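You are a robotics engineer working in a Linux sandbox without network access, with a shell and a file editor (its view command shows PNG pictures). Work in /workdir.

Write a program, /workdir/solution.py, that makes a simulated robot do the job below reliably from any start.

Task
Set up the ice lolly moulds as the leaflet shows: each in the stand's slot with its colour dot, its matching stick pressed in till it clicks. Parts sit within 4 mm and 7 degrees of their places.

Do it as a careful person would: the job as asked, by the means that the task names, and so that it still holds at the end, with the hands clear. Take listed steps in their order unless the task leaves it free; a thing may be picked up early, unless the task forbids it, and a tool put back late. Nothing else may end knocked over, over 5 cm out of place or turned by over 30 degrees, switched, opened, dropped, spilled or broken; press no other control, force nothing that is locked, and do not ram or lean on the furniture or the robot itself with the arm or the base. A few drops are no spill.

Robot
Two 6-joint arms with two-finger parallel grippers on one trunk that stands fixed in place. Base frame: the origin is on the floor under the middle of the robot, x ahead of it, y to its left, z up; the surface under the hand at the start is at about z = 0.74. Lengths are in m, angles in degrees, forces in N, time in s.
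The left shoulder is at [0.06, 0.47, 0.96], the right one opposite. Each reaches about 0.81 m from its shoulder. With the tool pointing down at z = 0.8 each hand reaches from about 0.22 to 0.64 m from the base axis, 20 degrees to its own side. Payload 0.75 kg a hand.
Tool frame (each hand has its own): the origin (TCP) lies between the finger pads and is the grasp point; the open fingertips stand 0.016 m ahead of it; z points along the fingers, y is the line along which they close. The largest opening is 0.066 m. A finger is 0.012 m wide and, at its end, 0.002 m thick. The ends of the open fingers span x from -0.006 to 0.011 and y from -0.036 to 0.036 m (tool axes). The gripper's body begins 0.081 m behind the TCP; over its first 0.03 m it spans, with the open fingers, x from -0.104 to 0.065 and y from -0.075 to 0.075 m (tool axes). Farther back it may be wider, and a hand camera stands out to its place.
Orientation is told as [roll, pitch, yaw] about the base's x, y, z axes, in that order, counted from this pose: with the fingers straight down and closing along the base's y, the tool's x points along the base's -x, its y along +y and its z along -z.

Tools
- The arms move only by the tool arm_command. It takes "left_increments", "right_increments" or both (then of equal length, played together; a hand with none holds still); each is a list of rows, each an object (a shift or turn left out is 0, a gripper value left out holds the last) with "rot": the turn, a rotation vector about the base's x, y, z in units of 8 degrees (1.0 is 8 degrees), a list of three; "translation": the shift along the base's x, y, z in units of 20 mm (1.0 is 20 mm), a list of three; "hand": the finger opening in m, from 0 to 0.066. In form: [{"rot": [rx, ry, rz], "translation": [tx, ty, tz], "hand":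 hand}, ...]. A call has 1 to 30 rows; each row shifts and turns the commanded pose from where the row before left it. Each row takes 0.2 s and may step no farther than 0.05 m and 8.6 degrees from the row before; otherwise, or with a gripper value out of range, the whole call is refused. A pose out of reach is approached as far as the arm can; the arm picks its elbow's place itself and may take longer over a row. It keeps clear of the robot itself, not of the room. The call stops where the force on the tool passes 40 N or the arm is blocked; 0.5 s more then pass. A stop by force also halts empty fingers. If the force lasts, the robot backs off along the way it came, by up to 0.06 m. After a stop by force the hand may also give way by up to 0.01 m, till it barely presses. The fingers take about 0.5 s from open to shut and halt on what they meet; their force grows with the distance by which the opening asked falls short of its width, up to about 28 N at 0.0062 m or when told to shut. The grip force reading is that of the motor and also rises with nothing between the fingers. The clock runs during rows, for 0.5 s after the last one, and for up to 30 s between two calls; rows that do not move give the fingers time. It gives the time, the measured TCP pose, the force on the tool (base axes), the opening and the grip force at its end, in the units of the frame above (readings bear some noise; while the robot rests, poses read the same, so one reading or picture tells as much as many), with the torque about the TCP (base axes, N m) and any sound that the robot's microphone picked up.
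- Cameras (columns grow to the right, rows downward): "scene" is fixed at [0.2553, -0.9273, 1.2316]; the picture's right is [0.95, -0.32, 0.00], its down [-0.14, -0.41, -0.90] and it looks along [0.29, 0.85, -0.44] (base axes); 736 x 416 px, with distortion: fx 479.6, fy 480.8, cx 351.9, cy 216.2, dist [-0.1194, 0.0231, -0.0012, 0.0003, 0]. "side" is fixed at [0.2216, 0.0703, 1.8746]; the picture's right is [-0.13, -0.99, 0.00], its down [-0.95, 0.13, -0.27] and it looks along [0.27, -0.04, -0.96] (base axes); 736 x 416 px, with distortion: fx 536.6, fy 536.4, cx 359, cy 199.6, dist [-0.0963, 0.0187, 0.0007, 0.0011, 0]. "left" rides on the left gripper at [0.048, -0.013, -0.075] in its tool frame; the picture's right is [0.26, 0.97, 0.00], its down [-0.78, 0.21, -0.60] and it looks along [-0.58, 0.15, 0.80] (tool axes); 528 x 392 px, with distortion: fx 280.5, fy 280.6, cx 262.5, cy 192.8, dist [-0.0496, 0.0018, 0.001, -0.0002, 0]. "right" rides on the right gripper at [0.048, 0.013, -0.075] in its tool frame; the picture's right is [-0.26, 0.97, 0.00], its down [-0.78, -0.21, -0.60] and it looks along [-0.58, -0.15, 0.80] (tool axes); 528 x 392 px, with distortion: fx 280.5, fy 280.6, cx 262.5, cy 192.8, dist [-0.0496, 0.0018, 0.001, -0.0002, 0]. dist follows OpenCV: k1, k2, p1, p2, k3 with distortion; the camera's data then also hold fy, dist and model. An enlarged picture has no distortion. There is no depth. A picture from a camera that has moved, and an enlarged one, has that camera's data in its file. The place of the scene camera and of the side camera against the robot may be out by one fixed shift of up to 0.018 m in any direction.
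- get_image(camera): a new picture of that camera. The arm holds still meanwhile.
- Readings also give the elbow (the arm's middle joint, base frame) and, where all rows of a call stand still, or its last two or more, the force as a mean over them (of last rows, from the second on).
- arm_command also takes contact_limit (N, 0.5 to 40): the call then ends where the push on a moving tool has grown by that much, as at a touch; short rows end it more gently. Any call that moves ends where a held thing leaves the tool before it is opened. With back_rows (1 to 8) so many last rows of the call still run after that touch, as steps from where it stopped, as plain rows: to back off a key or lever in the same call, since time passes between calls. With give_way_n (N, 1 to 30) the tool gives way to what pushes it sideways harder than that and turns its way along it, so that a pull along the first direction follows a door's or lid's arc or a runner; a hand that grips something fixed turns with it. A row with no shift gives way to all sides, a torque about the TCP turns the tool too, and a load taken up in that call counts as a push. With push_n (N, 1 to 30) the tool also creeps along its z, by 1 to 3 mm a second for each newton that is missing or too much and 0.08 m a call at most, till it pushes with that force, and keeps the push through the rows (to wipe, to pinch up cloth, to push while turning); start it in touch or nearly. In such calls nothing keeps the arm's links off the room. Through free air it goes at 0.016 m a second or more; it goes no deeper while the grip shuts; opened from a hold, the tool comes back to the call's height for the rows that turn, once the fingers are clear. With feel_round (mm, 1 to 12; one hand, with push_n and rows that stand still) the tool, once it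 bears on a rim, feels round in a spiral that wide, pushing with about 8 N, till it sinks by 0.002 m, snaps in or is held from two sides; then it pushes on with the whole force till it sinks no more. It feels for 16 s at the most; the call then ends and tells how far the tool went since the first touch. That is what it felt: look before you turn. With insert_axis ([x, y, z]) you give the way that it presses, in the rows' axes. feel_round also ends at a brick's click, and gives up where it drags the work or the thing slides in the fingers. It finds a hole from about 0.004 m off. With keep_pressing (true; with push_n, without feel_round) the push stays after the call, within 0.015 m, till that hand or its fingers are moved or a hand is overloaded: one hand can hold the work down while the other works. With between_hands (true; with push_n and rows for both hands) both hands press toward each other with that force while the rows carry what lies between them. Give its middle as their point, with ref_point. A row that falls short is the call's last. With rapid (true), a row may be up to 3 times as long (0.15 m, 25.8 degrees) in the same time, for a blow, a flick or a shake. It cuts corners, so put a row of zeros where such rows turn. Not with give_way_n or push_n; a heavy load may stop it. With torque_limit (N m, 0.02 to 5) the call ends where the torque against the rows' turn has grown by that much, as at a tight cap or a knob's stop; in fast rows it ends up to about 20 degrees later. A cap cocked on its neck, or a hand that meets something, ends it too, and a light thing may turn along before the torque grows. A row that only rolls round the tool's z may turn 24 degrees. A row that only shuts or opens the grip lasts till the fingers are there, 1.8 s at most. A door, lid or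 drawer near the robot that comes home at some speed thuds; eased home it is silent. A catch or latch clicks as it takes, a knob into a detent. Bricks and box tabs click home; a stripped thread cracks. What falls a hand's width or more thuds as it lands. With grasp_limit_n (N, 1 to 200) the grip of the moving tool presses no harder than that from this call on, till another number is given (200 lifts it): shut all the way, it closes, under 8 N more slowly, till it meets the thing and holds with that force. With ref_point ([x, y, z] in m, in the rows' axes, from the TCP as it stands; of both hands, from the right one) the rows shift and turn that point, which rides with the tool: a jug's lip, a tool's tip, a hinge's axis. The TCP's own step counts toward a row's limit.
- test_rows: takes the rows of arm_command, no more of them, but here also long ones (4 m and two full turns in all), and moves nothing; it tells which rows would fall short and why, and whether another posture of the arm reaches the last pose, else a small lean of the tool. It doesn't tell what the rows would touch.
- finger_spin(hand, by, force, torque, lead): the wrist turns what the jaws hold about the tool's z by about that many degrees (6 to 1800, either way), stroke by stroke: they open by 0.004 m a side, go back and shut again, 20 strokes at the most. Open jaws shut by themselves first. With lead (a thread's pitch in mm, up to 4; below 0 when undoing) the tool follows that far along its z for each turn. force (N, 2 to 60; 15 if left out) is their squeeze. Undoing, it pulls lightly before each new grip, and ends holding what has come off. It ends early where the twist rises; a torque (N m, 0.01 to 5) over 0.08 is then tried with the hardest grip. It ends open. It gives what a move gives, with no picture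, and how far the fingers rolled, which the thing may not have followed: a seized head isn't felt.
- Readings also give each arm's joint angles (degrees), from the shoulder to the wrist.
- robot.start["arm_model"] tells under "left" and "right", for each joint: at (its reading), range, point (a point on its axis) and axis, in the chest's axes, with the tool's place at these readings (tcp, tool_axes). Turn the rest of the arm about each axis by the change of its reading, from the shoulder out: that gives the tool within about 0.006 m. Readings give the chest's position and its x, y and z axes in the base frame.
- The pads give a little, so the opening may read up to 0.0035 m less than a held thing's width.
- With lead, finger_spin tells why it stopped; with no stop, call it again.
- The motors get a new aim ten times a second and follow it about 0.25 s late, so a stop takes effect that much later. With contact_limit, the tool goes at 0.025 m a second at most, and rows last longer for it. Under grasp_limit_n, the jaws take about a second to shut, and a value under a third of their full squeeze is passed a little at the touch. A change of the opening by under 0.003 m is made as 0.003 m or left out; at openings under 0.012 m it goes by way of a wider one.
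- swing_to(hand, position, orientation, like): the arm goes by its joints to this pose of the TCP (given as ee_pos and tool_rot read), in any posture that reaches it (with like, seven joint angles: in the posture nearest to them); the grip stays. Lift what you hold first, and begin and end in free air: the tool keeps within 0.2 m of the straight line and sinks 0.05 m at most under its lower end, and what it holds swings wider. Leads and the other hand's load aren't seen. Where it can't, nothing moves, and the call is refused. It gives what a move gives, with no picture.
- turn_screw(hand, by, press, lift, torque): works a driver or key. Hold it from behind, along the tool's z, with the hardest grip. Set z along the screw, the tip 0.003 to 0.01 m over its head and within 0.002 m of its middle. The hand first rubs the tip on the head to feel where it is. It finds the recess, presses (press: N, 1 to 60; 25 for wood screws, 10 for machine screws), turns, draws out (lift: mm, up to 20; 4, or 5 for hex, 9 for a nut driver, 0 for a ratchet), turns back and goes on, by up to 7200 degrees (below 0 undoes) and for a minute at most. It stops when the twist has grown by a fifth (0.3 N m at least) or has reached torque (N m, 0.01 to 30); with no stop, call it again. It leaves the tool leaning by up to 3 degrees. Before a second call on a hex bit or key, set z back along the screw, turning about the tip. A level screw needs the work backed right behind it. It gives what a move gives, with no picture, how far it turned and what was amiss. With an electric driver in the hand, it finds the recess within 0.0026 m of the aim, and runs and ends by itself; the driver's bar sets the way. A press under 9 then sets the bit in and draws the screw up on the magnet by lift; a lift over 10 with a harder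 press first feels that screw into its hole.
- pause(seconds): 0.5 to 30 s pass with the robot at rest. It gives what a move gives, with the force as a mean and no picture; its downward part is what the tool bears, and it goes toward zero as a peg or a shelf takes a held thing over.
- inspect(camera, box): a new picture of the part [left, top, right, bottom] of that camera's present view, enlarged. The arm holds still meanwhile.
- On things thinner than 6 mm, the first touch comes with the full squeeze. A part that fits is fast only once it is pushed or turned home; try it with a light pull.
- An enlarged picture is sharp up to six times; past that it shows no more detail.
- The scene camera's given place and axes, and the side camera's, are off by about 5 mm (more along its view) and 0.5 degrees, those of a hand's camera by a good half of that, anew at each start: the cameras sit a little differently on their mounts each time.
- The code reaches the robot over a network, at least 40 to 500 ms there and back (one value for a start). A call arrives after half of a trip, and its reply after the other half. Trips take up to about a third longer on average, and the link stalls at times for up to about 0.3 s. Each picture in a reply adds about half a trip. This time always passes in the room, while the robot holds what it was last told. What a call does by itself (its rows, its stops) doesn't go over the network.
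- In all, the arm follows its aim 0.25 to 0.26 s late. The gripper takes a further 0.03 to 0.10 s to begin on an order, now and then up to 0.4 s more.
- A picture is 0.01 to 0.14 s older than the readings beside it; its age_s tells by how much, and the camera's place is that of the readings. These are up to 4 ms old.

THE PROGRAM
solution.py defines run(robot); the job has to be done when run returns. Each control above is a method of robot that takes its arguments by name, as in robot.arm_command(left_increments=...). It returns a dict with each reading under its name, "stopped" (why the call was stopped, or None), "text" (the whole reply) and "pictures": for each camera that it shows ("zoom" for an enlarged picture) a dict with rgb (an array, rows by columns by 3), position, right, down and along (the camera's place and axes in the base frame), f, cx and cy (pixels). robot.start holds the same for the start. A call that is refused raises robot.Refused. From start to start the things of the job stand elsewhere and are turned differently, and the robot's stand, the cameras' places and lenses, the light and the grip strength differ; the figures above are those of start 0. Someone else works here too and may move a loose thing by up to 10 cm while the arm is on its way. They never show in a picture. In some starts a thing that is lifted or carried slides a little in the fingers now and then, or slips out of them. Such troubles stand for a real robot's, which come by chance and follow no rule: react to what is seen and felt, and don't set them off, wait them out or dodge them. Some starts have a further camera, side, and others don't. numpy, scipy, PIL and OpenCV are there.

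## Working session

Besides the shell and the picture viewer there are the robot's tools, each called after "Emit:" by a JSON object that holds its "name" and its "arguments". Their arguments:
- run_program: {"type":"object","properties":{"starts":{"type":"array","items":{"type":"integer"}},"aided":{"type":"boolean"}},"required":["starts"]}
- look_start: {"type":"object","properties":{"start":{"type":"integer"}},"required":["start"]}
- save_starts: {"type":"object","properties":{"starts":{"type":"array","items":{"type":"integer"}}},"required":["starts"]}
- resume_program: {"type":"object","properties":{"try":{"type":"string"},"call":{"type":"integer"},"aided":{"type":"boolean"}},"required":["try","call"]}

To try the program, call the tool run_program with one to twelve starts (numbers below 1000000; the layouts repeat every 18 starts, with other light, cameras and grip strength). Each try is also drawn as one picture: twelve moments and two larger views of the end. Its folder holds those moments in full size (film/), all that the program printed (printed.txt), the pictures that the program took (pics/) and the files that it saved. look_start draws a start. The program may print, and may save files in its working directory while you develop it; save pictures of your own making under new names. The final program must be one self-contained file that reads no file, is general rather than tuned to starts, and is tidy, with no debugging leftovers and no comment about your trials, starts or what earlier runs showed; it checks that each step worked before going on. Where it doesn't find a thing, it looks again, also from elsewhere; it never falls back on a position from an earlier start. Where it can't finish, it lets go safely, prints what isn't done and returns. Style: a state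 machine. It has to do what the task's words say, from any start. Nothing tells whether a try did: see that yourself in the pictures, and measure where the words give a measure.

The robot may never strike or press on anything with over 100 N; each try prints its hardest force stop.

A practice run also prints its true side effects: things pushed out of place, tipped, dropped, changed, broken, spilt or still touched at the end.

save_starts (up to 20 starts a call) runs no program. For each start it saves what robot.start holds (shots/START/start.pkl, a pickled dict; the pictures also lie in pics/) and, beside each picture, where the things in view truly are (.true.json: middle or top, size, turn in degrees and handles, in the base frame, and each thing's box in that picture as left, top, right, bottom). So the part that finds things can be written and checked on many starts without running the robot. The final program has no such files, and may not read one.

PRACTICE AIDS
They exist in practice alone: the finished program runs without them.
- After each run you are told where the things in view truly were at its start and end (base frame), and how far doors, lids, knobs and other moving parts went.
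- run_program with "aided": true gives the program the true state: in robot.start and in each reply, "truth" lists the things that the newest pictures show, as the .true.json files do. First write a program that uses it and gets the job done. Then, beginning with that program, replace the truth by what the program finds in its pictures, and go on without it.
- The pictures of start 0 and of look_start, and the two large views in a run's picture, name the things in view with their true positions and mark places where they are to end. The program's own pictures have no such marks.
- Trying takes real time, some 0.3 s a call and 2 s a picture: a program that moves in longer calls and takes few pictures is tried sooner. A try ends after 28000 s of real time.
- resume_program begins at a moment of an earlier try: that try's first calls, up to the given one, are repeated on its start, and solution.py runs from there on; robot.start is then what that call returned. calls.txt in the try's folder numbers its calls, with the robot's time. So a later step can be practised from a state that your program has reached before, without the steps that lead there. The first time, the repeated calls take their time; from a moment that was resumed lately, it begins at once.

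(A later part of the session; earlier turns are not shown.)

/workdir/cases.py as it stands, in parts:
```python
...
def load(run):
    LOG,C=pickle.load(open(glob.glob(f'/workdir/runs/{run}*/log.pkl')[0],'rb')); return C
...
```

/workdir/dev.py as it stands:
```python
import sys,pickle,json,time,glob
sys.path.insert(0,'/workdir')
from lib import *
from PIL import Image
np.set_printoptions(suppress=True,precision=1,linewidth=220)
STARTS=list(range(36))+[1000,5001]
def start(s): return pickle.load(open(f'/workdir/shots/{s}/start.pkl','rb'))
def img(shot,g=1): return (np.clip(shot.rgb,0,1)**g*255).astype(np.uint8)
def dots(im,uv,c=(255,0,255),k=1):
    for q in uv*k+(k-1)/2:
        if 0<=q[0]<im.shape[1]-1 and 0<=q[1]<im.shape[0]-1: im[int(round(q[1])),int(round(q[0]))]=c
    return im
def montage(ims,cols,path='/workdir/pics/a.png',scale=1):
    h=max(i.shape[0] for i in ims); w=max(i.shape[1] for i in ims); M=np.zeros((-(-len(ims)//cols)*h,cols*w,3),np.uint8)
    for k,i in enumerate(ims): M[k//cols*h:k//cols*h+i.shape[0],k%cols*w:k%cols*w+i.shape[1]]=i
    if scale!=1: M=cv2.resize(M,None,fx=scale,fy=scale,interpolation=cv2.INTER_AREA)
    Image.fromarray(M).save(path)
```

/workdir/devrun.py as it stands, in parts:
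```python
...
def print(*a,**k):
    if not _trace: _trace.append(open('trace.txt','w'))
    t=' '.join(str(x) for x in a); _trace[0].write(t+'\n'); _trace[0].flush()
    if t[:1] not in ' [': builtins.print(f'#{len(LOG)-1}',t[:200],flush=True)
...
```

```bash
cd /workdir; sed -n '2p;185,222p' runs/023_start3/trace.txt | cut -c1-150; grep "choose after" runs/023_start3/trace.txt | cut -c1-110 | head -14
```

```text
   errands [] stand [502, 56, 784] 0 -89 drainer [554, -244, 802] 0 0
[294 430s] approach orange mould left top c9.7 g0.0 w46 l90 wl1 gap14 [375, 346, 755] 89 -108 true [371, 342, 754] 87 -162
     recognised #297 ok s0.94 n194 L272 fits2 [ 0.1  1.2 -1.5  1.3  1.9  0.8] [0.12]
[298 436s] grasp orange mould left top c9.7 g0.0 w46 l90 wl2 gap18 [375, 347, 754] 88 -180 true [371, 342, 754] 87 -162
     still_there #299 ok s1.00 n137 L156 fits1 [ 0.2  0.2  0.4 -0.2 -1.1  0.2] 
[305 444s] carry left o45.2 l90 F[-0.1, 0.7, -5.5] [318, 347, 805] 89 -139 true [313, 343, 805] 88 -156
     seen_in_hand #306 ok s0.96 n126 L104 fits1 [-1.1  0.   0.1 -0.3  0.1 -0.6] 
[306 444s] set_down left o45.2 l90 F[-0.1, 0.7, -5.5] [317, 346, 805] 89 -121 true [313, 343, 805] 88 -156
     seen_in_hand #308 ok s0.99 n133 L104 fits1 [-0.1 -0.1  0.5  0.4 -0.8  0.1] 
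[311 451s] choose after orange mould [369, 70, 753] 87 -88 true [362, 66, 754] 87 -91
[311 453s] approach orange mould right top c1.2 g0.0 w46 l45 wl42 gap26 [369, 70, 753] 87 -88 true [362, 66, 754] 87 -91
     recognised #314 ok s0.79 n174 L244 fits2 [-2.8  1.  -2.8  2.5 -3.1 -1.5] [0.51]
[315 459s] grasp orange mould right top c1.2 g0.0 w46 l45 wl45 gap30 [366, 71, 750] 90 -6 true [362, 66, 754] 87 -91
     still_there #316 ok s0.79 n212 L316 fits1 [ 1.8 -1.1  2.8 -1.5  2.3  1.4] 
[320 464s] carry right o45.0 l45 F[0.9, 0.9, -4.2] [367, 69, 800] 88 -71 true [360, 65, 801] 87 -96
     seen_in_hand #321 ok s0.95 n182 L162 fits1 [-0.3  0.4 -0.8 -1.7  1.4 -0.8] 
[321 465s] aim right o45.0 l46 F[0.9, 0.9, -4.2] [366, 69, 800] 89 -19 true [360, 65, 801] 87 -96
     stand_seen #324 ok s0.00 n51 L0 fits1 [-0.9  0.9 -0.3  0.1 -0.1  0.1] 
     seen_in_hand #324 ok s0.93 n175 L151 fits1 [ 0.3  0.4 -0.4 -0.9  0.3 -0.6] 
[325 473s] insert right o45.0 l47 F[9.3, 4.8, -3.1] [503, -71, 833] 0 90 true [496, -75, 833] 3 86
     seen_in_hand #326 ok s0.91 n163 L162 fits1 [-0.4 -0.3  0.6 -0.8  0.1 -0.8] 
        327 insert true rel [ 0.3  3.  47. ] tilt 3/0 est rel [-0.2  0.4 47.8] F[9.9, 5.1, -4.0]
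        328 insert true rel [ 0.3  2.  38. ] tilt 2/0 est rel [-0.3  0.2 39.5] F[0.7, -0.2, 2.1]
        329 settle true rel [ 1.3  2.  43. ] tilt 2/0 est rel [ 0.3 -0.3 44. ] F[-2.3, -1.2, -5.3]
        330 settle true rel [ 0.3  2.  39. ] tilt 3/0 est rel [-0.5 -0.4 39.6] F[3.5, 1.2, 1.3]
        331 settle true rel [ 2.3 -0.  46. ] tilt 2/0 est rel [ 1.7 -2.1 46. ] F[-0.8, -0.1, -3.7]
        332 insert true rel [ 3.3  2.  38. ] tilt 1/0 est rel [ 2.8  0.8 38.2] F[1.1, -1.9, 9.2]
        333 insert true rel [ 2.3  1.  43. ] tilt 1/0 est rel [ 1.7 -0.4 43.4] F[-2.7, -0.9, -5.4]
     seen_in_hand #334 ok s0.98 n181 L150 fits1 [ 0.6  0.2 -0.6  0.4 -0.5  0.2] 
        335 insert true rel [ 3.3 -0.  41. ] tilt 1/0 est rel [ 0.5 -2.  42.3] F[-6.7, -2.9, 1.3]
        336 settle true rel [ 3.3  3.  40. ] tilt 1/0 est rel [ 0.4 -0.1 41.2] F[-4.3, -2.1, 2.0]
        337 settle true rel [ 4.3  2.  46. ] tilt 1/0 est rel [ 1.3 -0.1 46.6] F[6.5, 2.9, -3.4]
        338 settle true rel [ 2.3  2.  37. ] tilt 0/0 est rel [-0.8 -0.3 38.2] F[-0.7, -0.5, 2.7]
        339 insert true rel [ 3.3  5.  38. ] tilt 0/0 est rel [ 0.8  2.8 38.3] F[-0.5, -1.6, 10.5]
        340 insert true rel [ 2.3  3.  40. ] tilt 1/0 est rel [-0.1  0.5 39.5] F[4.7, 2.9, -4.1]
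     seen_in_hand #341 ok s0.95 n189 L153 fits1 [ 0.2  0.1 -0.6 -0.4  0.9 -0.1] 
        342 insert true rel [ 0.3  7.  40. ] tilt 1/0 est rel [-1.1  2.9 40.6] F[9.8, 5.1, -2.8]
        343 settle true rel [-0.7  6.  41. ] tilt 1/0 est rel [-1.6  1.3 41.6] F[5.9, 3.5, -3.8]
        344 settle true rel [ 1.3  4.  41. ] tilt 1/0 est rel [ 0.8 -0.7 41.6] F[-9.2, -4.9, 0.2]
[101 201s] choose after orange stick [416, 336, 766] 99 -94 true [438, -390, 758] 80 91
[128 232s] choose after green mould [504, 186, 784] 0 -90 true [498, 180, 784] 0 89
[155 263s] choose after red mould [502, 135, 784] 1 -90 true [496, 129, 784] 0 90
[182 295s] choose after blue mould [503, 81, 783] 1 -89 true [496, 77, 784] 0 90
[206 326s] choose after yellow mould [503, 29, 783] 1 -91 true [496, 24, 784] 0 89
[219 344s] choose after purple mould [370, 3, 753] 87 -98 true [364, -2, 754] 87 -91
[294 429s] choose after purple mould [504, -19, 783] 2 -91 true [495, -28, 784] 0 89
[311 451s] choose after orange mould [369, 70, 753] 87 -88 true [362, 66, 754] 87 -91
[398 556s] choose after orange mould [370, 0, 777] 0 105 true [362, -2, 777] 0 100
[444 617s] choose after orange mould [502, -71, 783] 1 -90 true [493, -78, 784] 0 89
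[447 623s] choose after green stick None true [652, -276, 768] 109 -149
[454 635s] choose after green stick [664, -269, 769] 109 32 true [652, -276, 768] 109 -149
[493 697s] choose after green stick [505, 186, 817] 0 -91 true [499, 180, 817] 0 89
[536 762s] choose after red stick [504, 135, 818] 1 -91 true [498, 129, 817] 0 89
```

```bash
cd /workdir; grep -n "study\|search\|orange stick" runs/023_start3/trace.txt | cut -c1-150; sed -n '/^\[444 /,/^\[458 /p' runs/023_start3/trace.txt | cut -c1-150; python - <<'E'
from dev import *
LOG,C=pickle.load(open('/workdir/runs/023_start3/log.pkl','rb'))
ids=[i for i in list(range(76,102))+list(range(445,447)) if LOG[i][0]=='get_image'][-10:]; print(ids)
montage([LOG[i][2]['pictures'][LOG[i][1]['camera']]['rgb'] for i in ids],4,scale=.75)
E
```

```text
4:[44 99s] search
5:     study orange stick [371. 346. 765.] False None true [438, -390, 758] 80 91 # 81
6:     study orange stick [ 452. -378.  765.] False None true [438, -390, 758] 80 91 # 88
7:     study orange stick [439. 535. 765.] False None true [438, -390, 758] 80 91 # 95
8:     study orange stick [627. 367. 765.] True [416, 336, 766] 99 -94 true [438, -390, 758] 80 91 # 101
9:[101 201s] choose after orange stick [416, 336, 766] 99 -94 true [438, -390, 758] 80 91
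323:[447 623s] search
324:     study green stick [ 662. -269.  765.] True [664, -269, 769] 109 32 true [652, -276, 768] 109 -149 # 454
500:[683 965s] approach orange stick left blade c1.2 g0.0 w11 l100 wl5 gap26 [416, 336, 766] 99 -94 true [438, -389, 758] 80 92
502:orange stick, approach: it does not lie as expected
504:[687 970s] choose after orange stick None true [438, -389, 758] 80 92
505:[687 970s] search
506:     study orange stick [416. 336. 765.] True [632, -365, 746] 4 -1 true [438, -389, 758] 80 92 # 693
507:[693 982s] choose after orange stick [632, -365, 746] 4 -1 true [438, -389, 758] 80 92
508:[693 984s] approach orange stick right handle c0.6 g0.0 w10 l15 wl15 gap8 [632, -365, 746] 4 -1 true [438, -389, 758] 80 92
510:orange stick, approach: it does not lie as expected
512:[697 992s] choose after orange stick None true [438, -389, 758] 80 92
513:[697 992s] search
514:     study orange stick [ 632. -365.  765.] False None true [438, -389, 758] 80 92 # 703
515:     study orange stick [ 452. -377.  765.] True [449, -384, 759] 80 -85 true [438, -389, 758] 80 92 # 740
516:[740 1059s] choose after orange stick [449, -384, 759] 80 -85 true [438, -389, 758] 80 92
517:[740 1061s] approach orange stick right handle c11.1 g0.0 w22 l95 wl15 gap6 [449, -384, 759] 80 -85 true [438, -389, 758] 80 92
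519:[743 1070s] grasp orange stick right handle c11.4 g0.0 w22 l95 wl15 gap5 [450, -384, 758] 81 -92 true [438, -389, 758] 80 92
525:[756 1089s] choose after orange stick [372, 1, 762] 109 89 true [364, -3, 760] 109 -91
526:[756 1089s] approach orange stick left blade c1.1 g0.0 w11 l105 wl4 gap30 [372, 1, 762] 109 89 true [364, -3, 760] 109 -91
528:[760 1096s] grasp orange stick left blade c1.1 g0.0 w11 l105 wl5 gap30 [372, 2, 760] 110 89 true [364, -3, 760] 109 -91
558:[797 1147s] choose after orange stick [502, -71, 817] 0 -91 true [493, -78, 817] 0 -91
[444 617s] choose after orange mould [502, -71, 783] 1 -90 true [493, -78, 784] 0 89
[444 618s] approach green stick right blade c1.7 g0.0 w11 l85 wl24 gap8 [662, -269, 768] 109 33 true [652, -276, 768] 109 -149
     recognised #446 NO s0.71 n167 L227 fits1  []
green stick, approach: it does not lie as expected
[446 622s] recover
[447 623s] choose after green stick None true [652, -276, 768] 109 -149
[447 623s] search
     study green stick [ 662. -269.  765.] True [664, -269, 769] 109 32 true [652, -276, 768] 109 -149 # 454
[454 635s] choose after green stick [664, -269, 769] 109 32 true [652, -276, 768] 109 -149
[454 636s] approach green stick right blade c1.7 g0.0 w11 l85 wl24 gap9 [664, -269, 769] 109 32 true [652, -276, 768] 109 -149
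     recognised #456 ok s0.78 n170 L206 fits2 [-0.4 -0.8 -0.5 -0.4 -0.1 -0.4] [-0.65]
[457 642s] grasp green stick right blade c1.8 g0.0 w11 l85 wl24 gap9 [663, -270, 768] 109 31 true [652, -276, 768] 109 -149
     still_there #458 ok s0.91 n180 L183 fits1 [-0.1  0.  -0.2 -0.2 -0.1 -0. ] 
[462 649s] carry right o10.1 l85 F[4.3, 0.7, -2.2] [688, -324, 823] 110 31 true [674, -331, 823] 109 -148
     seen_in_hand #463 ok s0.97 n259 L163 fits1 [ 0.1  0.2 -0.4  0.5  0.1  0. ] 
[463 650s] hand_over right o10.1 l84 F[4.3, 0.7, -2.2] [688, -324, 823] 109 29 true [674, -331, 823] 109 -148
     seen_in_hand #466 ok s0.97 n274 L162 fits1 [ 0.1  0.1 -0.3 -0.7  0.4  0. ] 
     seen_in_hand #468 ok s0.98 n144 L212 fits1 [ 0.9  2.4  0.3 -0.4 -1.3 -0.3] 
     seen_in_hand #470 ok s0.97 n157 L191 fits1 [-0.7  0.2 -0.1 -0.   0.2 -0.1] 
[475 669s] carry left o8.8 l0 F[-0.7, 1.7, 1.0] [311, 84, 872] 41 112 true [305, 80, 872] 40 -68
     seen_in_hand #476 ok s1.00 n118 L126 fits1 [-0.9  0.1 -0.1 -0.1 -1.1 -0. ] 
[476 670s] aim left o8.8 l1 F[-0.7, 1.7, 1.0] [312, 83, 872] 40 112 true [305, 80, 872] 40 -68
     stand_seen #479 ok s0.00 n128 L0 fits1 [-1.2 -0.3 -0.1 -0.  -0.   0. ] 
     seen_in_hand #479 ok s0.97 n111 L127 fits1 [ 0.6  0.  -0.6 -0.4  0.2 -0.6] 
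     seen_in_slot #479 ok s0.99 n213 L372 fits1 [ 0.6 -0.  -0.4 -0.  -0.  -0.1] 
[480 680s] insert left o8.8 l1 F[-9.0, 6.6, -0.6] [504, 186, 876] 0 -90 true [500, 180, 875] 1 88
     seen_in_hand #481 ok s0.97 n114 L130 fits1 [ 0.1  0.  -0.2 -0.4 -0.2  0.4] 
        482 insert true rel [ 1.   0.  56.5] tilt 2/0 est rel [-0.3  0.3 59.3] F[11.2, -7.5, 0.7]
        483 insert true rel [-1.   1.   7.5] tilt 2/0 est rel [-1.8  1.3 10.4] F[1.4, -0.5, 2.6]
        484 settle true rel [ 4.  -2.  11.5] tilt 2/0 est rel [ 3.3 -2.3 14.1] F[5.3, -2.7, 0.6]
        485 settle true rel [-2.   2.   5.5] tilt 2/1 est rel [-3.9  3.   9.1] F[6.7, -4.6, -1.8]
        486 settle true rel [ 2.  -1.   7.5] tilt 1/0 est rel [0.6 0.6 9.8] F[-1.9, 1.6, -2.7]
        487 insert true rel [1.  0.  1.5] tilt 2/0 est rel [ 0.5 -0.1  3.9] F[0.5, -0.8, 6.9]
[487 690s] press left o8.8 l1 F[0.5, -0.8, 6.9] [504, 187, 820] 0 -90 true [499, 181, 818] 2 89
     ! 488 snap None
        488 press true rel [1.  0.  0.5] tilt 1/1 est rel [0.4 0.2 2.8] F[1.1, -1.3, 12.3]
[488 691s] release left o8.8 l1 F[1.1, -1.3, 12.3] [504, 187, 819] 0 -90 true [499, 181, 817] 1 89
[491 695s] verify
     stand_seen #493 ok s0.00 n91 L0 fits1 [ 0.8  0.1  0.1 -0.   0.  -0.3] 
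     seen_in_slot #493 ok s0.98 n129 L203 fits1 [ 1.1 -0.9  0.3 -0.4 -0.3 -0.6] 
[493 697s] choose after green stick [505, 186, 817] 0 -91 true [499, 180, 817] 0 89
[493 698s] approach red stick right blade c4.3 g2.4 w7 l105 wl58 gap9 [449, -183, 767] 111 69 true [439, -188, 768] 110 -110
     recognised #496 ok s0.95 n170 L321 fits2 [-0.6  0.6  1.4 -0.6 -3.4 -0.4] [0.83]
[497 704s] grasp red stick right blade c4.4 g2.4 w7 l115 wl58 gap9 [449, -182, 769] 111 60 true [439, -188, 768] 110 -110
     still_there #498 ok s0.96 n161 L179 fits1 [-0.6 -0.5 -0.6  0.  -0.2  1.1] 
[504 713s] carry right o3.1 l115 F[0.1, -1.7, -3.8] [413, -161, 809] 111 125 true [409, -165, 808] 111 -56
     seen_in_hand #505 ok s0.68 n152 L163 fits15 [-2.   0.8  3.7 -0.9  1.6  0.2] 
[505 715s] hand_over right o3.1 l113 F[0.1, -1.7, -3.8] [417, -160, 808] 111 125 true [409, -165, 808] 111 -56
     seen_in_hand #508 ok s0.87 n152 L132 fits1 [ 0.  -0.8  1.   0.9  0.3  0.8] 
     seen_in_hand #510 ok s0.97 n140 L209 fits1 [-1.6 -0.3  0.4 -1.1  0.6 -0.1] 
     seen_in_hand #512 ok s0.97 n161 L193 fits1 [-0.9 -0.2  0.1  0.3 -1.1 -0.1] 
[519 739s] carry left o8.8 l0 F[0.3, -0.8, 1.6] [306, -81, 865] 65 -1 true [298, -84, 864] 65 179
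     seen_in_hand #520 ok s0.99 n133 L133 fits1 [-1.6  0.1  0.1  0.1  0.  -0.6] 
[520 740s] aim left o8.8 l0 F[0.3, -0.8, 1.6] [306, -81, 863] 65 -0 true [298, -84, 864] 65 179
     stand_seen #523 ok s0.00 n117 L0 fits1 [-0.  -0.3  0.3  0.1 -0.1  0.1] 
     seen_in_hand #523 ok s0.89 n126 L144 fits1 [ 0.3 -0.1  0.2  0.1  0.9  0.4] 
     seen_in_slot #523 ok s0.98 n174 L369 fits1 [-0.4  0.5 -1.  -0.  -0.1  0.4] 
[524 749s] insert left o8.8 l1 F[-4.5, 3.4, 0.3] [502, 135, 875] 0 -90 true [497, 129, 874] 1 90
     seen_in_hand #525 ok s0.96 n137 L144 fits1 [ 0.   0.1 -1.5 -0.9 -1.6 -0. ] 
        526 insert true rel [ 1.   0.  56.5] tilt 1/0 est rel [-0.5  0.5 59. ] F[-9.8, 6.4, -1.5]
        527 insert true rel [0.  0.  7.5] tilt 1/0 est rel [-0.9  0.7 10. ] F[1.6, -1.3, 1.6]
        528 settle true rel [ 0.  -1.   8.5] tilt 1/0 est rel [-0.9 -0.3 10.8] F[2.9, -2.7, -0.3]
        529 settle true rel [ 2.  -3.  12.5] tilt 1/0 est rel [ 0.9 -1.5 14.9] F[-9.8, 7.9, -0.3]
        530 settle true rel [0.  0.  6.5] tilt 2/0 est rel [-1.3  0.7  8.6] F[5.7, -4.6, 1.6]
     ! 531 snap None
        531 insert true rel [1.  1.  0.5] tilt 1/1 est rel [0.6 0.5 2.9] F[2.7, -2.7, 8.8]
[531 757s] press left o8.8 l1 F[2.7, -2.7, 8.8] [504, 136, 819] 0 -90 true [499, 130, 817] 1 89
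[531 757s] release left o8.8 l1 F[2.7, -2.7, 8.8] [504, 136, 819] 0 -90 true [499, 130, 817] 1 89
[534 760s] verify
     stand_seen #536 ok s0.00 n83 L0 fits1 [ 0.1  0.5 -0.2 -0.1 -0.  -0. ] 
     seen_in_slot #536 ok s0.99 n148 L210 fits1 [ 0.5 -0.5  1.5 -0.   0.6 -0.2] 
[536 762s] choose after red stick [504, 135, 818] 1 -91 true [498, 129, 817] 0 89
[536 763s] approach blue stick right blade c1.4 g0.0 w11 l130 wl21 gap9 [470, -253, 766] 109 -150 true [459, -258, 768] 109 31
     recognised #539 ok s0.96 n185 L252 fits2 [-0.7 -0.8  3.3 -0.3  0.1 -0.1] [0.4]
[540 768s] grasp blue stick right blade c1.3 g0.0 w11 l130 wl21 gap10 [469, -254, 770] 109 -149 true [459, -258, 768] 109 31
     still_there #541 ok s0.93 n120 L186 fits1 [ 0.2  0.  -0.5  0.3  0.1  0.1] 
[546 777s] carry right o10.1 l130 F[-1.4, -1.2, -5.7] [415, -233, 820] 109 -152 true [405, -236, 819] 107 29
     seen_in_hand #547 NO s0.89 n36 L40 fits1  
     seen_in_hand #549 ok s0.95 n36 L42 fits1 [ 0.3 -0.3  0.1  0.9 -0.8  0.9] 
[549 780s] hand_over right o10.1 l129 F[-0.3, 1.1, -5.0] [353, -392, 1032] 109 -160 true [343, -394, 1031] 109 21
     seen_in_hand #551 ok s0.96 n40 L41 fits1 [-0.2  0.2  0.1  0.1 -0.2 -0.5] 
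     seen_in_hand #553 ok s0.95 n133 L208 fits1 [-0.9  3.   1.9 -1.  -1.  -1.2] 
     seen_in_hand #555 ok s0.91 n151 L201 fits1 [ 0.3 -0.4 -0.2  0.  -0.   0.1] 
[562 799s] carry left o8.8 l10 F[-1.8, 0.8, -0.2] [307, 82, 868] 88 148 true [303, 79, 868] 89 -31
     seen_in_hand #563 ok s0.91 n138 L144 fits1 [-0.3 -0.3 -1.5  0.9  1.9  0.4] 
[563 800s] aim left o8.8 l12 F[-1.8, 0.8, -0.2] [308, 82, 869] 90 149 true [303, 79, 868] 89 -31
     stand_seen #566 ok s0.00 n82 L0 fits1 [ 0.2 -0.6  0.1  0.2  0.1  0.1] 
     seen_in_hand #566 ok s0.98 n128 L145 fits1 [-0.9  0.  -0.1 -0.4 -3.3 -0.7] 
     seen_in_slot #566 ok s0.94 n204 L354 fits1 [-1.7 -0.1  0.7 -0.7  1.   0.3] 
[567 810s] insert left o8.8 l9 F[-10.7, 10.6, -1.4] [503, 85, 875] 0 90 true [497, 79, 875] 2 -91
     seen_in_hand #568 ok s0.97 n134 L143 fits1 [ 0.2  0.2 -0.2 -0.3  0.1  1.1] 
        569 insert true rel [ 0.  -1.  62.5] tilt 2/0 est rel [-1.1 -0.5 62.9] F[13.1, -12.8, 1.3]
        570 insert true rel [-1.   1.  10.5] tilt 2/0 est rel [-1.8  1.1 10.1] F[1.7, -1.7, 2.9]
        571 settle true rel [ 0.   0.  12.5] tilt 2/0 est rel [-0.6 -0.1 12.9] F[-8.9, 10.1, -0.5]
        572 settle true rel [ 0.  -1.  10.5] tilt 2/0 est rel [-0.1 -0.5 11.1] F[-0.5, -1.3, 0.7]
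        573 settle true rel [ 1.   0.  11.5] tilt 2/0 est rel [ 0.   0.2 11.1] F[-0.1, 0.7, -3.4]
     ! 574 snap None
        574 insert true rel [ 1.   1.  -0.5] tilt 2/2 est rel [1.1 0.8 1.1] F[4.7, -3.9, 6.5]
[574 818s] press left o8.8 l9 F[4.7, -3.9, 6.5] [503, 84, 818] 0 90 true [498, 78, 817] 2 -90
[574 818s] release left o8.8 l9 F[4.7, -3.9, 6.5] [503, 84, 818] 0 90 true [498, 78, 817] 2 -90
[577 821s] verify
     stand_seen #579 ok s0.00 n91 L0 fits1 [ 0.1  0.4 -0.  -0.   0.1 -0. ] 
     seen_in_slot #579 ok s0.97 n123 L202 fits1 [ 0.3  0.4 -0.2  0.2 -0.8  0.1] 
[579 822s] choose after blue stick [504, 83, 816] 1 -90 true [497, 77, 817] 0 -90
[579 824s] approach yellow stick right blade c3.6 g1.2 w5 l145 wl32 gap12 [587, -42, 767] 116 178 true [578, -48, 767] 116 -3
     recognised #582 ok s0.95 n231 L295 fits2 [-0.9  0.2  1.8  0.3 -0.8  0.2] [-0.8]
[584 833s] grasp yellow stick right blade c3.4 g1.2 w5 l140 wl28 gap12 [586, -41, 769] 115 178 true [578, -48, 767] 116 -3
     still_there #585 ok s0.92 n145 L199 fits1 [ 0.7  0.4 -1.  -0.5  1.8 -0.2] 
[591 840s] carry right o3.1 l140 F[-0.2, 0.4, -3.9] [587, -40, 822] 116 -176 true [578, -45, 826] 109 4
     seen_in_hand #592 ok s0.90 n63 L68 fits1 [-2.3  0.4 -4.6 -0.4 -6.7  0.3] 
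[592 841s] hand_over right o3.1 l134 F[-0.2, 0.4, -3.9] [587, -38, 827] 109 -176 true [578, -45, 826] 109 4
     seen_in_hand #594 ok s0.82 n52 L67 fits1 [ 0.  -0.  -0.3 -0.6 -0.2  0.2] 
     seen_in_hand #596 ok s0.95 n131 L212 fits1 [ 1.3  0.3  2.8  0.4  0.6 -0.3] 
     seen_in_hand #598 ok s0.94 n155 L215 fits1 [ 0.6 -0.6 -0.4 -0.6 -0.2  0.1] 
[605 861s] carry left o8.8 l20 F[-0.1, -1.0, 1.9] [310, 84, 875] 89 -73 true [304, 80, 876] 90 137
     seen_in_hand #606 ok s0.96 n147 L161 fits1 [ 0.8 -0.2  0.5  0.2 -0.4  0.5] 
[606 861s] aim left o8.8 l19 F[-0.1, -1.0, 1.9] [310, 83, 876] 89 -89 true [303, 80, 876] 90 137
     stand_seen #609 ok s0.00 n61 L0 fits1 [-0.1 -0.1  0.2 -0.1 -0.1  0. ] 
     seen_in_hand #609 ok s0.97 n153 L164 fits1 [ 0.3  0.  -0.2  0.1  0.1 -0.1] 
     seen_in_slot #609 ok s0.97 n171 L328 fits1 [ 1.7 -0.8 -0.6 -1.2 -0.3  0.3] 
[610 872s] insert left o8.8 l19 F[-9.1, 11.8, -1.9] [503, 34, 874] 0 -90 true [498, 28, 873] 0 90
     seen_in_hand #611 ok s0.92 n152 L162 fits1 [ 0.   0.3  0.3 -0.4  0.1  0.2] 
        612 insert true rel [ 0.   1.  54.5] tilt 1/0 est rel [-1.4  0.9 56.1] F[1.4, -2.4, 1.2]
        613 insert true rel [1.  1.  8.5] tilt 1/0 est rel [-0.2  1.4  9.6] F[1.1, -2.2, 2.5]
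        614 settle true rel [0.  0.  8.5] tilt 1/0 est rel [-1.9  0.   9.8] F[3.2, -3.9, -2.8]
        615 settle true rel [ 4.  -2.  10.5] tilt 1/0 est rel [ 2.4 -2.1 11.6] F[-9.0, 11.5, -1.0]
        616 settle true rel [ 2.   1.  14.5] tilt 1/0 est rel [ 0.2  1.1 15. ] F[10.2, -12.7, -1.1]
        617 insert true rel [2.  3.  7.5] tilt 1/0 est rel [0.4 1.6 7.8] F[4.8, -7.3, 14.1]
        618 insert true rel [ 1.   2.  10.5] tilt 1/0 est rel [-1.9  0.5 10.9] F[-8.5, 9.3, -1.5]
     seen_in_hand #619 ok s0.98 n157 L151 fits1 [ 0.4  0.5 -0.1 -1.   1.6 -0.1] 
        620 insert true rel [ 2.   3.  14.5] tilt 1/0 est rel [-1.8  2.  14.9] F[10.5, -12.5, -0.7]
        621 settle true rel [ 6.  -1.   8.5] tilt 2/0 est rel [ 1.8 -1.6  9.7] F[-9.2, 10.6, -0.5]
        622 settle true rel [ 2.   1.  13.5] tilt 1/0 est rel [-2.3  0.3 14.9] F[9.4, -12.2, -0.5]
        623 settle true rel [ 5.   1.  11.5] tilt 2/0 est rel [ 1.   0.1 12.6] F[-5.5, 6.2, 0.3]
        624 insert true rel [7.  1.  5.5] tilt 2/3 est rel [3.1 0.4 7.3] F[-2.2, 2.6, 9.0]
        625 insert true rel [ 6.  -2.  12.5] tilt 1/0 est rel [-0.4 -2.5 13.2] F[-6.0, 6.9, -0.8]
     seen_in_hand #626 ok s0.97 n146 L151 fits1 [-0.3 -0.1 -0.1 -0.  -1.2 -0.1] 
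        627 insert true rel [ 2.   4.  10.5] tilt 1/0 est rel [-1.7  0.9 11.6] F[10.2, -12.7, -1.2]
        628 settle true rel [ 6.   1.  10.5] tilt 1/0 est rel [ 2.7 -1.5 11.7] F[-8.8, 10.8, -1.0]
        629 settle true rel [ 3.   2.  11.5] tilt 1/0 est rel [-1.1 -0.9 12.6] F[9.1, -12.1, -1.4]
        630 settle true rel [4.  1.  6.5] tilt 1/0 est rel [ 0.5 -1.9  8.6] F[-10.1, 11.0, 0.6]
        631 insert true rel [6.  1.  6.5] tilt 1/3 est rel [ 4.  -1.9  8.2] F[9.0, -12.3, 1.6]
        632 insert true rel [3.  2.  9.5] tilt 1/0 est rel [-0.4  0.6 10.4] F[7.9, -10.1, -3.0]
     seen_in_hand #633 ok s0.97 n155 L153 fits1 [ 0.1 -0.1  0.1  0.3  0.3  0.1] 
        634 insert true rel [ 1.   0.  10.5] tilt 1/0 est rel [-0.5  0.  11.4] F[10.6, -12.5, -1.3]
        635 insert true rel [1.  1.  1.5] tilt 1/0 est rel [0.2 1.2 2.5] F[0.1, -1.3, 5.4]
[635 903s] press left o8.8 l20 F[0.1, -1.3, 5.4] [503, 32, 818] 0 -90 true [497, 26, 818] 1 89
     ! 636 snap None
        636 press true rel [-1.   0.   0.5] tilt 0/0 est rel [0.  0.9 1.3] F[-7.0, 8.1, 7.5]
[636 904s] release left o8.8 l20 F[-7.0, 8.1, 7.5] [503, 32, 817] 0 -90 true [496, 26, 817] 0 89
[639 908s] verify
     stand_seen #641 ok s0.00 n71 L0 fits1 [ 0.2  0.1  0.   0.   0.  -0.1] 
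     seen_in_slot #641 ok s0.91 n121 L203 fits1 [ 0.6  0.6  0.3  0.5 -0.5 -0.2] 
[641 909s] choose after yellow stick [504, 32, 817] 1 -91 true [497, 25, 817] 0 89
[641 911s] approach purple stick right handle c1.4 g0.0 w22 l20 wl22 gap22 [532, -353, 804] 5 152 true [521, -359, 803] 4 -28
     recognised #644 ok s0.99 n170 L209 fits2 [ 0.8 -0.8  1.9  0.2  0.5  0.1] [-0.74]
[645 917s] grasp purple stick right handle c1.4 g0.0 w22 l20 wl22 gap24 [533, -354, 806] 5 152 true [521, -359, 803] 4 -28
     still_there #646 ok s0.99 n162 L209 fits1 [-0.2 -0.3  0.1 -0.1 -0.2  0.1] 
[652 924s] carry right o20.7 l20 F[-2.0, -0.5, -5.4] [523, -355, 868] 5 152 true [511, -360, 866] 3 -29
     seen_in_hand #653 ok s0.97 n137 L132 fits1 [-0.  -0.3  1.6 -0.   0.2  0.9] 
[653 925s] aim right o20.7 l20 F[-2.0, -0.5, -5.4] [522, -356, 867] 5 151 true [511, -360, 866] 3 -29
     stand_seen #655 ok s0.00 n58 L0 fits1 [-0.4 -0.8  0.3 -0.2 -0.1 -0.1] 
     seen_in_hand #655 ok s0.94 n132 L144 fits1 [-0.   0.2  0.4  0.4  3.1 -0.5] 
     seen_in_slot #655 ok s1.00 n207 L379 fits1 [ 0.4 -0.6 -0.9  0.1 -0.2  0.3] 
[656 932s] insert right o20.7 l17 F[3.3, 2.5, -1.7] [500, -23, 860] 2 89 true [505, -17, 890] 2 -91
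     seen_in_hand #657 ok s0.93 n127 L146 fits1 [-0.1 -0.1  0.4  1.1  0.2  0.3] 
        658 insert true rel [ 0.  -3.  62.5] tilt 4/0 est rel [ 2.9 -1.3 64.4] F[-4.9, -3.3, -3.9]
        659 insert true rel [-1.  -1.  10.5] tilt 4/0 est rel [-0.  -1.3 11.2] F[2.1, 2.5, 2.0]
        660 settle true rel [-1.   0.  11.5] tilt 4/0 est rel [ 0.3 -0.  12.8] F[-14.1, -11.7, -1.7]
        661 settle true rel [-1.   0.  13.5] tilt 4/0 est rel [ 0.2  0.1 14.1] F[7.5, 6.5, -1.6]
        662 settle true rel [ 0.   1.  12.5] tilt 4/0 est rel [ 0.9  0.5 13.5] F[3.3, 1.6, -0.3]
        663 insert true rel [0.  0.  1.5] tilt 3/1 est rel [0.8 1.6 1.9] F[6.4, 4.9, 6.6]
[663 941s] press right o20.7 l17 F[6.4, 4.9, 6.6] [503, -21, 818] 1 90 true [495, -26, 818] 3 -91
     ! 664 snap None
        664 press true rel [-1.   1.  -0.5] tilt 2/2 est rel [0.7 1.8 1.6] F[-11.3, -10.3, 4.4]
[664 942s] release right o20.5 l17 F[-11.3, -10.3, 4.4] [503, -20, 818] 0 90 true [494, -25, 817] 2 -91
[667 946s] verify
     stand_seen #669 NO s0.00 n83 L0 fits1  
     stand_seen #676 ok s0.00 n109 L0 fits1 [ 0.3 -0.2 -0.2  0.1 -0.1  0.1] 
     seen_in_slot #683 ok s0.87 n92 L205 fits1 [-0.2 -0.4  0.2  0.4 -0.6 -0.5] 
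     seen_in_slot #683 ok s0.94 n73 L189 fits1 [ 1.4  0.2 -0.2  0.1  1.  -1.2] 
     seen_in_slot #683 ok s0.97 n63 L197 fits1 [ 1.6  1.1  0.7 -0.5  1.2 -0.8] 
[683 964s] choose after purple stick [504, -20, 817] 1 -91 true [495, -27, 817] 0 -91
[683 965s] approach orange stick left blade c1.2 g0.0 w11 l100 wl5 gap26 [416, 336, 766] 99 -94 true [438, -389, 758] 80 92
     recognised #686 NO s0.07 n32 L314 fits1  []
orange stick, approach: it does not lie as expected
[686 969s] recover
[687 970s] choose after orange stick None true [438, -389, 758] 80 92
[687 970s] search
     study orange stick [416. 336. 765.] True [632, -365, 746] 4 -1 true [438, -389, 758] 80 92 # 693
[693 982s] choose after orange stick [632, -365, 746] 4 -1 true [438, -389, 758] 80 92
[693 984s] approach orange stick right handle c0.6 g0.0 w10 l15 wl15 gap8 [632, -365, 746] 4 -1 true [438, -389, 758] 80 92
     recognised #696 NO s0.09 n15 L107 fits1  []
orange stick, approach: it does not lie as expected
[696 991s] recover
[697 992s] choose after orange stick None true [438, -389, 758] 80 92
[697 992s] search
     study orange stick [ 632. -365.  765.] False None true [438, -389, 758] 80 92 # 703
     study orange stick [ 452. -377.  765.] True [449, -384, 759] 80 -85 true [438, -389, 758] 80 92 # 740
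[740 1059s] choose after orange stick [449, -384, 759] 80 -85 true [438, -389, 758] 80 92
[740 1061s] approach orange stick right handle c11.1 g0.0 w22 l95 wl15 gap6 [449, -384, 759] 80 -85 true [438, -389, 758] 80 92
     recognised #742 ok s0.91 n231 L306 fits2 [ 1.8  0.1 -1.1  0.9  1.2  0.6] [-1.21]
[743 1070s] grasp orange stick right handle c11.4 g0.0 w22 l95 wl15 gap5 [450, -384, 758] 81 -92 true [438, -389, 758] 80 92
     still_there #744 ok s0.89 n206 L280 fits1 [-0.1  0.   0.2 -0.1 -0.1 -0.1] 
[750 1080s] carry right o21.2 l95 F[-1.8, -1.4, -5.7] [427, -328, 809] 81 -92 true [417, -329, 808] 82 95
     seen_in_hand #751 ok s0.90 n187 L194 fits1 [-2.3 -0.4  0.2  0.6 -2.1  1.8] 
[751 1080s] set_down right o21.2 l97 F[-1.8, -1.4, -5.7] [428, -324, 808] 83 -88 true [417, -329, 808] 82 95
     seen_in_hand #753 ok s0.95 n194 L192 fits1 [-0.3 -0.2  0.5  1.3  0.3  0.2] 
[756 1089s] choose after orange stick [372, 1, 762] 109 89 true [364, -3, 760] 109 -91
[756 1089s] approach orange stick left blade c1.1 g0.0 w11 l105 wl4 gap30 [372, 1, 762] 109 89 true [364, -3, 760] 109 -91
     recognised #759 ok s0.87 n213 L314 fits2 [ 0.5  1.2 -2.2  0.3  0.2 -0.2] [-1.03]
[760 1096s] grasp orange stick left blade c1.1 g0.0 w11 l105 wl5 gap30 [372, 2, 760] 110 89 true [364, -3, 760] 109 -91
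     still_there #761 ok s0.94 n185 L245 fits1 [-0.2  0.  -0.   0.   0.1 -0.2] 
[767 1103s] carry left o10.1 l105 F[-0.7, 0.2, -3.7] [372, 2, 812] 110 88 true [365, -4, 811] 109 -92
     seen_in_hand #768 ok s0.94 n100 L92 fits1 [ 0.  -0.2  0.1  0.  -0.2  0.5] 
[768 1103s] hand_over left o10.1 l105 F[-0.7, 0.2, -3.7] [372, 2, 811] 109 88 true [365, -4, 812] 109 -92
     seen_in_hand #770 ok s0.77 n100 L90 fits15 [-0.   0.2  0.   0.2 -0.3 -0.3] 
     seen_in_hand #772 ok s0.84 n116 L201 fits1 [-0.7  0.2  0.2 -0.4 -1.   0. ] 
     seen_in_hand #774 ok s0.86 n156 L212 fits1 [-0.9  0.1 -0.7  0.2  0.5  0.1] 
[778 1119s] carry right o20.2 l10 F[-2.1, -1.0, 0.9] [373, -81, 875] 89 -2 true [363, -85, 877] 89 177
     seen_in_hand #779 ok s0.87 n137 L173 fits1 [0.7 0.1 0.1 0.6 0.5 2.1] 
[779 1120s] aim right o20.2 l10 F[-2.1, -1.0, 0.9] [372, -80, 875] 89 -1 true [364, -85, 877] 89 177
     stand_seen #782 ok s0.00 n77 L0 fits1 [ 0.   0.3  0.4 -0.1  0.1 -0. ] 
     seen_in_hand #782 ok s0.91 n167 L178 fits1 [ 0.7  0.3 -1.5 -0.3 -1.  -1.9] 
     seen_in_slot #782 ok s0.95 n189 L349 fits1 [-1.6 -1.7  1.6 -3.3  1.6  0.4] 
[783 1130s] insert right o20.2 l9 F[5.6, 4.0, 2.7] [505, -70, 880] 1 90 true [499, -74, 884] 1 -90
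     seen_in_hand #784 ok s0.87 n162 L180 fits1 [ 0.1  0.1  0.4 -0.5  0.4 -0.6] 
        785 insert true rel [-3.  -1.  59.5] tilt 1/0 est rel [-2.4 -1.6 57.4] F[9.5, 8.8, 0.0]
        786 insert true rel [-2.  -1.  10.5] tilt 1/0 est rel [-1.6 -1.8  8.8] F[3.5, 2.7, 2.4]
        787 settle true rel [ 0.   3.  13.5] tilt 1/0 est rel [ 0.7  2.1 11.4] F[-4.0, -3.2, -3.6]
        788 settle true rel [ 1.   0.  17.5] tilt 0/0 est rel [ 0.4 -0.9 15.5] F[12.2, 9.9, -1.1]
        789 settle true rel [ 0.   2.  14.5] tilt 0/0 est rel [-0.2  1.2 12.8] F[-10.5, -8.7, -0.3]
        790 insert true rel [-1.   0.   1.5] tilt 0/1 est rel [-1.9 -1.2  0.6] F[3.3, 3.1, 2.8]
[790 1138s] press right o20.2 l10 F[3.3, 3.1, 2.8] [500, -74, 819] 0 90 true [492, -78, 819] 0 -91
        791 press true rel [0.  0.  1.5] tilt 0/0 est rel [-1.  -1.1 -0.1] F[-11.1, -8.3, 4.6]
     ! 792 snap None
        792 press true rel [0.  0.  0.5] tilt 0/0 est rel [-0.9 -1.4 -1.2] F[6.7, 5.4, 13.0]
[792 1142s] release right o20.2 l10 F[6.7, 5.4, 13.0] [501, -74, 817] 0 90 true [493, -78, 817] 0 -91
[795 1145s] verify
     stand_seen #797 ok s0.00 n165 L0 fits1 [ 0.6  0.5 -0.3 -0.   0.   0. ] 
     seen_in_slot #797 ok s0.88 n127 L204 fits1 [-0.8  1.   0.4 -0.2  0.3 -0.6] 
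[797 1147s] choose after orange stick [502, -71, 817] 0 -91 true [493, -78, 817] 0 -91
[797 1147s] check
     stand_seen #804 ok s0.00 n62 L0 fits1 [-0.7 -0.9  0.2  0.  -0.1 -0.1] 
     seen_in_slot #804 ok s0.83 n69 L198 fits1 [ 1.7  0.4 -0.8 -0.5  0.9  0.2] 
     stand_seen #804 ok s0.00 n106 L0 fits1 [ 0.3  0.  -0.2  0.1 -0.   0.1] 
     seen_in_slot #804 ok s0.93 n91 L179 fits1 [ 0.9 -0.7  0.1 -0.7 -0.3 -0.1] 
     stand_seen #804 ok s0.00 n57 L0 fits1 [-0.3 -0.1  0.3 -0.1  0.1 -0.1] 
     seen_in_slot #804 ok s0.96 n91 L199 fits1 [ 2.3 -1.1 -0.6  0.4  1.2 -0.7] 
     stand_seen #804 ok s0.00 n63 L0 fits1 [-0.   0.1 -0.2 -0.1 -0.1 -0. ] 
     seen_in_slot #804 ok s0.94 n71 L197 fits1 [ 1.1  0.3 -0.   0.7  1.2 -0.3] 
     stand_seen #804 ok s0.00 n106 L0 fits1 [ 0.3 -0.  -0.2  0.1  0.   0.1] 
     seen_in_slot #804 ok s0.95 n94 L194 fits1 [ 1.7 -0.2  0.1 -0.1  2.2 -0.4] 
     stand_seen #804 ok s0.00 n57 L0 fits1 [-0.3 -0.1  0.3 -0.1  0.1 -0.1] 
     seen_in_slot #804 ok s0.96 n84 L195 fits1 [ 2.  -1.3 -0.7  1.   1.7 -0. ] 
     stand_seen #804 ok s0.00 n63 L0 fits1 [-0.   0.1 -0.2 -0.1 -0.1 -0. ] 
     seen_in_slot #804 ok s0.88 n90 L202 fits1 [ 0.6  0.2 -0.2 -0.3  1.5  0.8] 
     stand_seen #804 ok s0.00 n106 L0 fits1 [ 0.3 -0.  -0.2  0.1  0.   0.1] 
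     seen_in_slot #804 ok s0.94 n89 L198 fits1 [ 1.8 -0.7 -1.   0.6  2.1  0.3] 
     stand_seen #804 ok s0.00 n57 L0 fits1 [-0.3 -0.1  0.3 -0.1  0.1 -0.1] 
     seen_in_slot #804 ok s0.93 n67 L195 fits1 [ 1.1 -1.6 -0.6  1.2  1.7  0.6] 
     stand_seen #811 ok s0.00 n57 L0 fits1 [-0.9 -0.5 -0.6 -0.  -0.1  0. ] 
     seen_in_slot #811 ok s0.95 n91 L202 fits1 [ 1.   0.3  0.6 -0.8  1.9 -0.6] 
     stand_seen #811 ok s0.00 n108 L0 fits1 [ 0.4 -0.1  0.5  0.1  0.   0. ] 
     seen_in_slot #811 ok s0.95 n79 L196 fits1 [ 2.2  0.9 -0.6 -1.3  2.5 -0.2] 
     stand_seen #811 ok s0.00 n56 L0 fits1 [ 0.4  0.2  0.3 -0.1  0.1 -0. ] 
     seen_in_slot #811 ok s0.91 n65 L196 fits1 [ 1.7  1.5 -0.2 -1.   2.1 -0.3] 
     stand_seen #811 ok s0.00 n57 L0 fits1 [-0.8 -0.1 -0.8  0.  -0.1  0. ] 
     seen_in_slot #811 ok s0.89 n68 L167 fits1 [ 1.  -1.1 -0.2 -0.4  0.4  0.4] 
     stand_seen #811 ok s0.00 n108 L0 fits1 [ 0.4 -0.1  0.5  0.1  0.   0. ] 
     seen_in_slot #811 ok s0.92 n91 L198 fits1 [ 1.  -0.2 -0.2 -0.4 -0.1 -0.1] 
     stand_seen #811 ok s0.00 n56 L0 fits1 [ 0.4  0.2  0.3 -0.1  0.1 -0. ] 
     seen_in_slot #811 ok s0.91 n71 L195 fits1 [ 2.2  0.8 -0.7 -0.9  2.2 -0.6] 
     stand_seen #811 ok s0.00 n57 L0 fits1 [-0.9 -0.1 -0.8  0.  -0.1  0. ] 
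     seen_in_slot #811 ok s0.94 n67 L191 fits1 [-0.3 -0.6  0.2 -0.2 -0.6  0.9] 
     stand_seen #811 ok s0.00 n108 L0 fits1 [ 0.4 -0.1  0.5  0.1  0.   0. ] 
     seen_in_slot #811 ok s0.91 n96 L193 fits1 [ 0.4  0.1  0.2 -0.   2.2 -1.1] 
     stand_seen #811 ok s0.00 n56 L0 fits1 [ 0.4  0.2  0.3 -0.1  0.1 -0. ] 
     seen_in_slot #811 ok s0.90 n88 L201 fits1 [ 1.3  1.  -1.1 -0.5  2.  -0.1] 
[811 1168s] finish
[812 1171s] report
All six moulds and sticks are in place.
END 1171s gm 1/0 rm 1/0 bm 1/0 ym 1/0 pm 0/0 om 1/0 gs 1/0 rs 1/0 bs 1/0 ys 2/0 ps 1/0 os 1/0
[84, 86, 88, 91, 93, 95, 97, 99, 101, 446]
```

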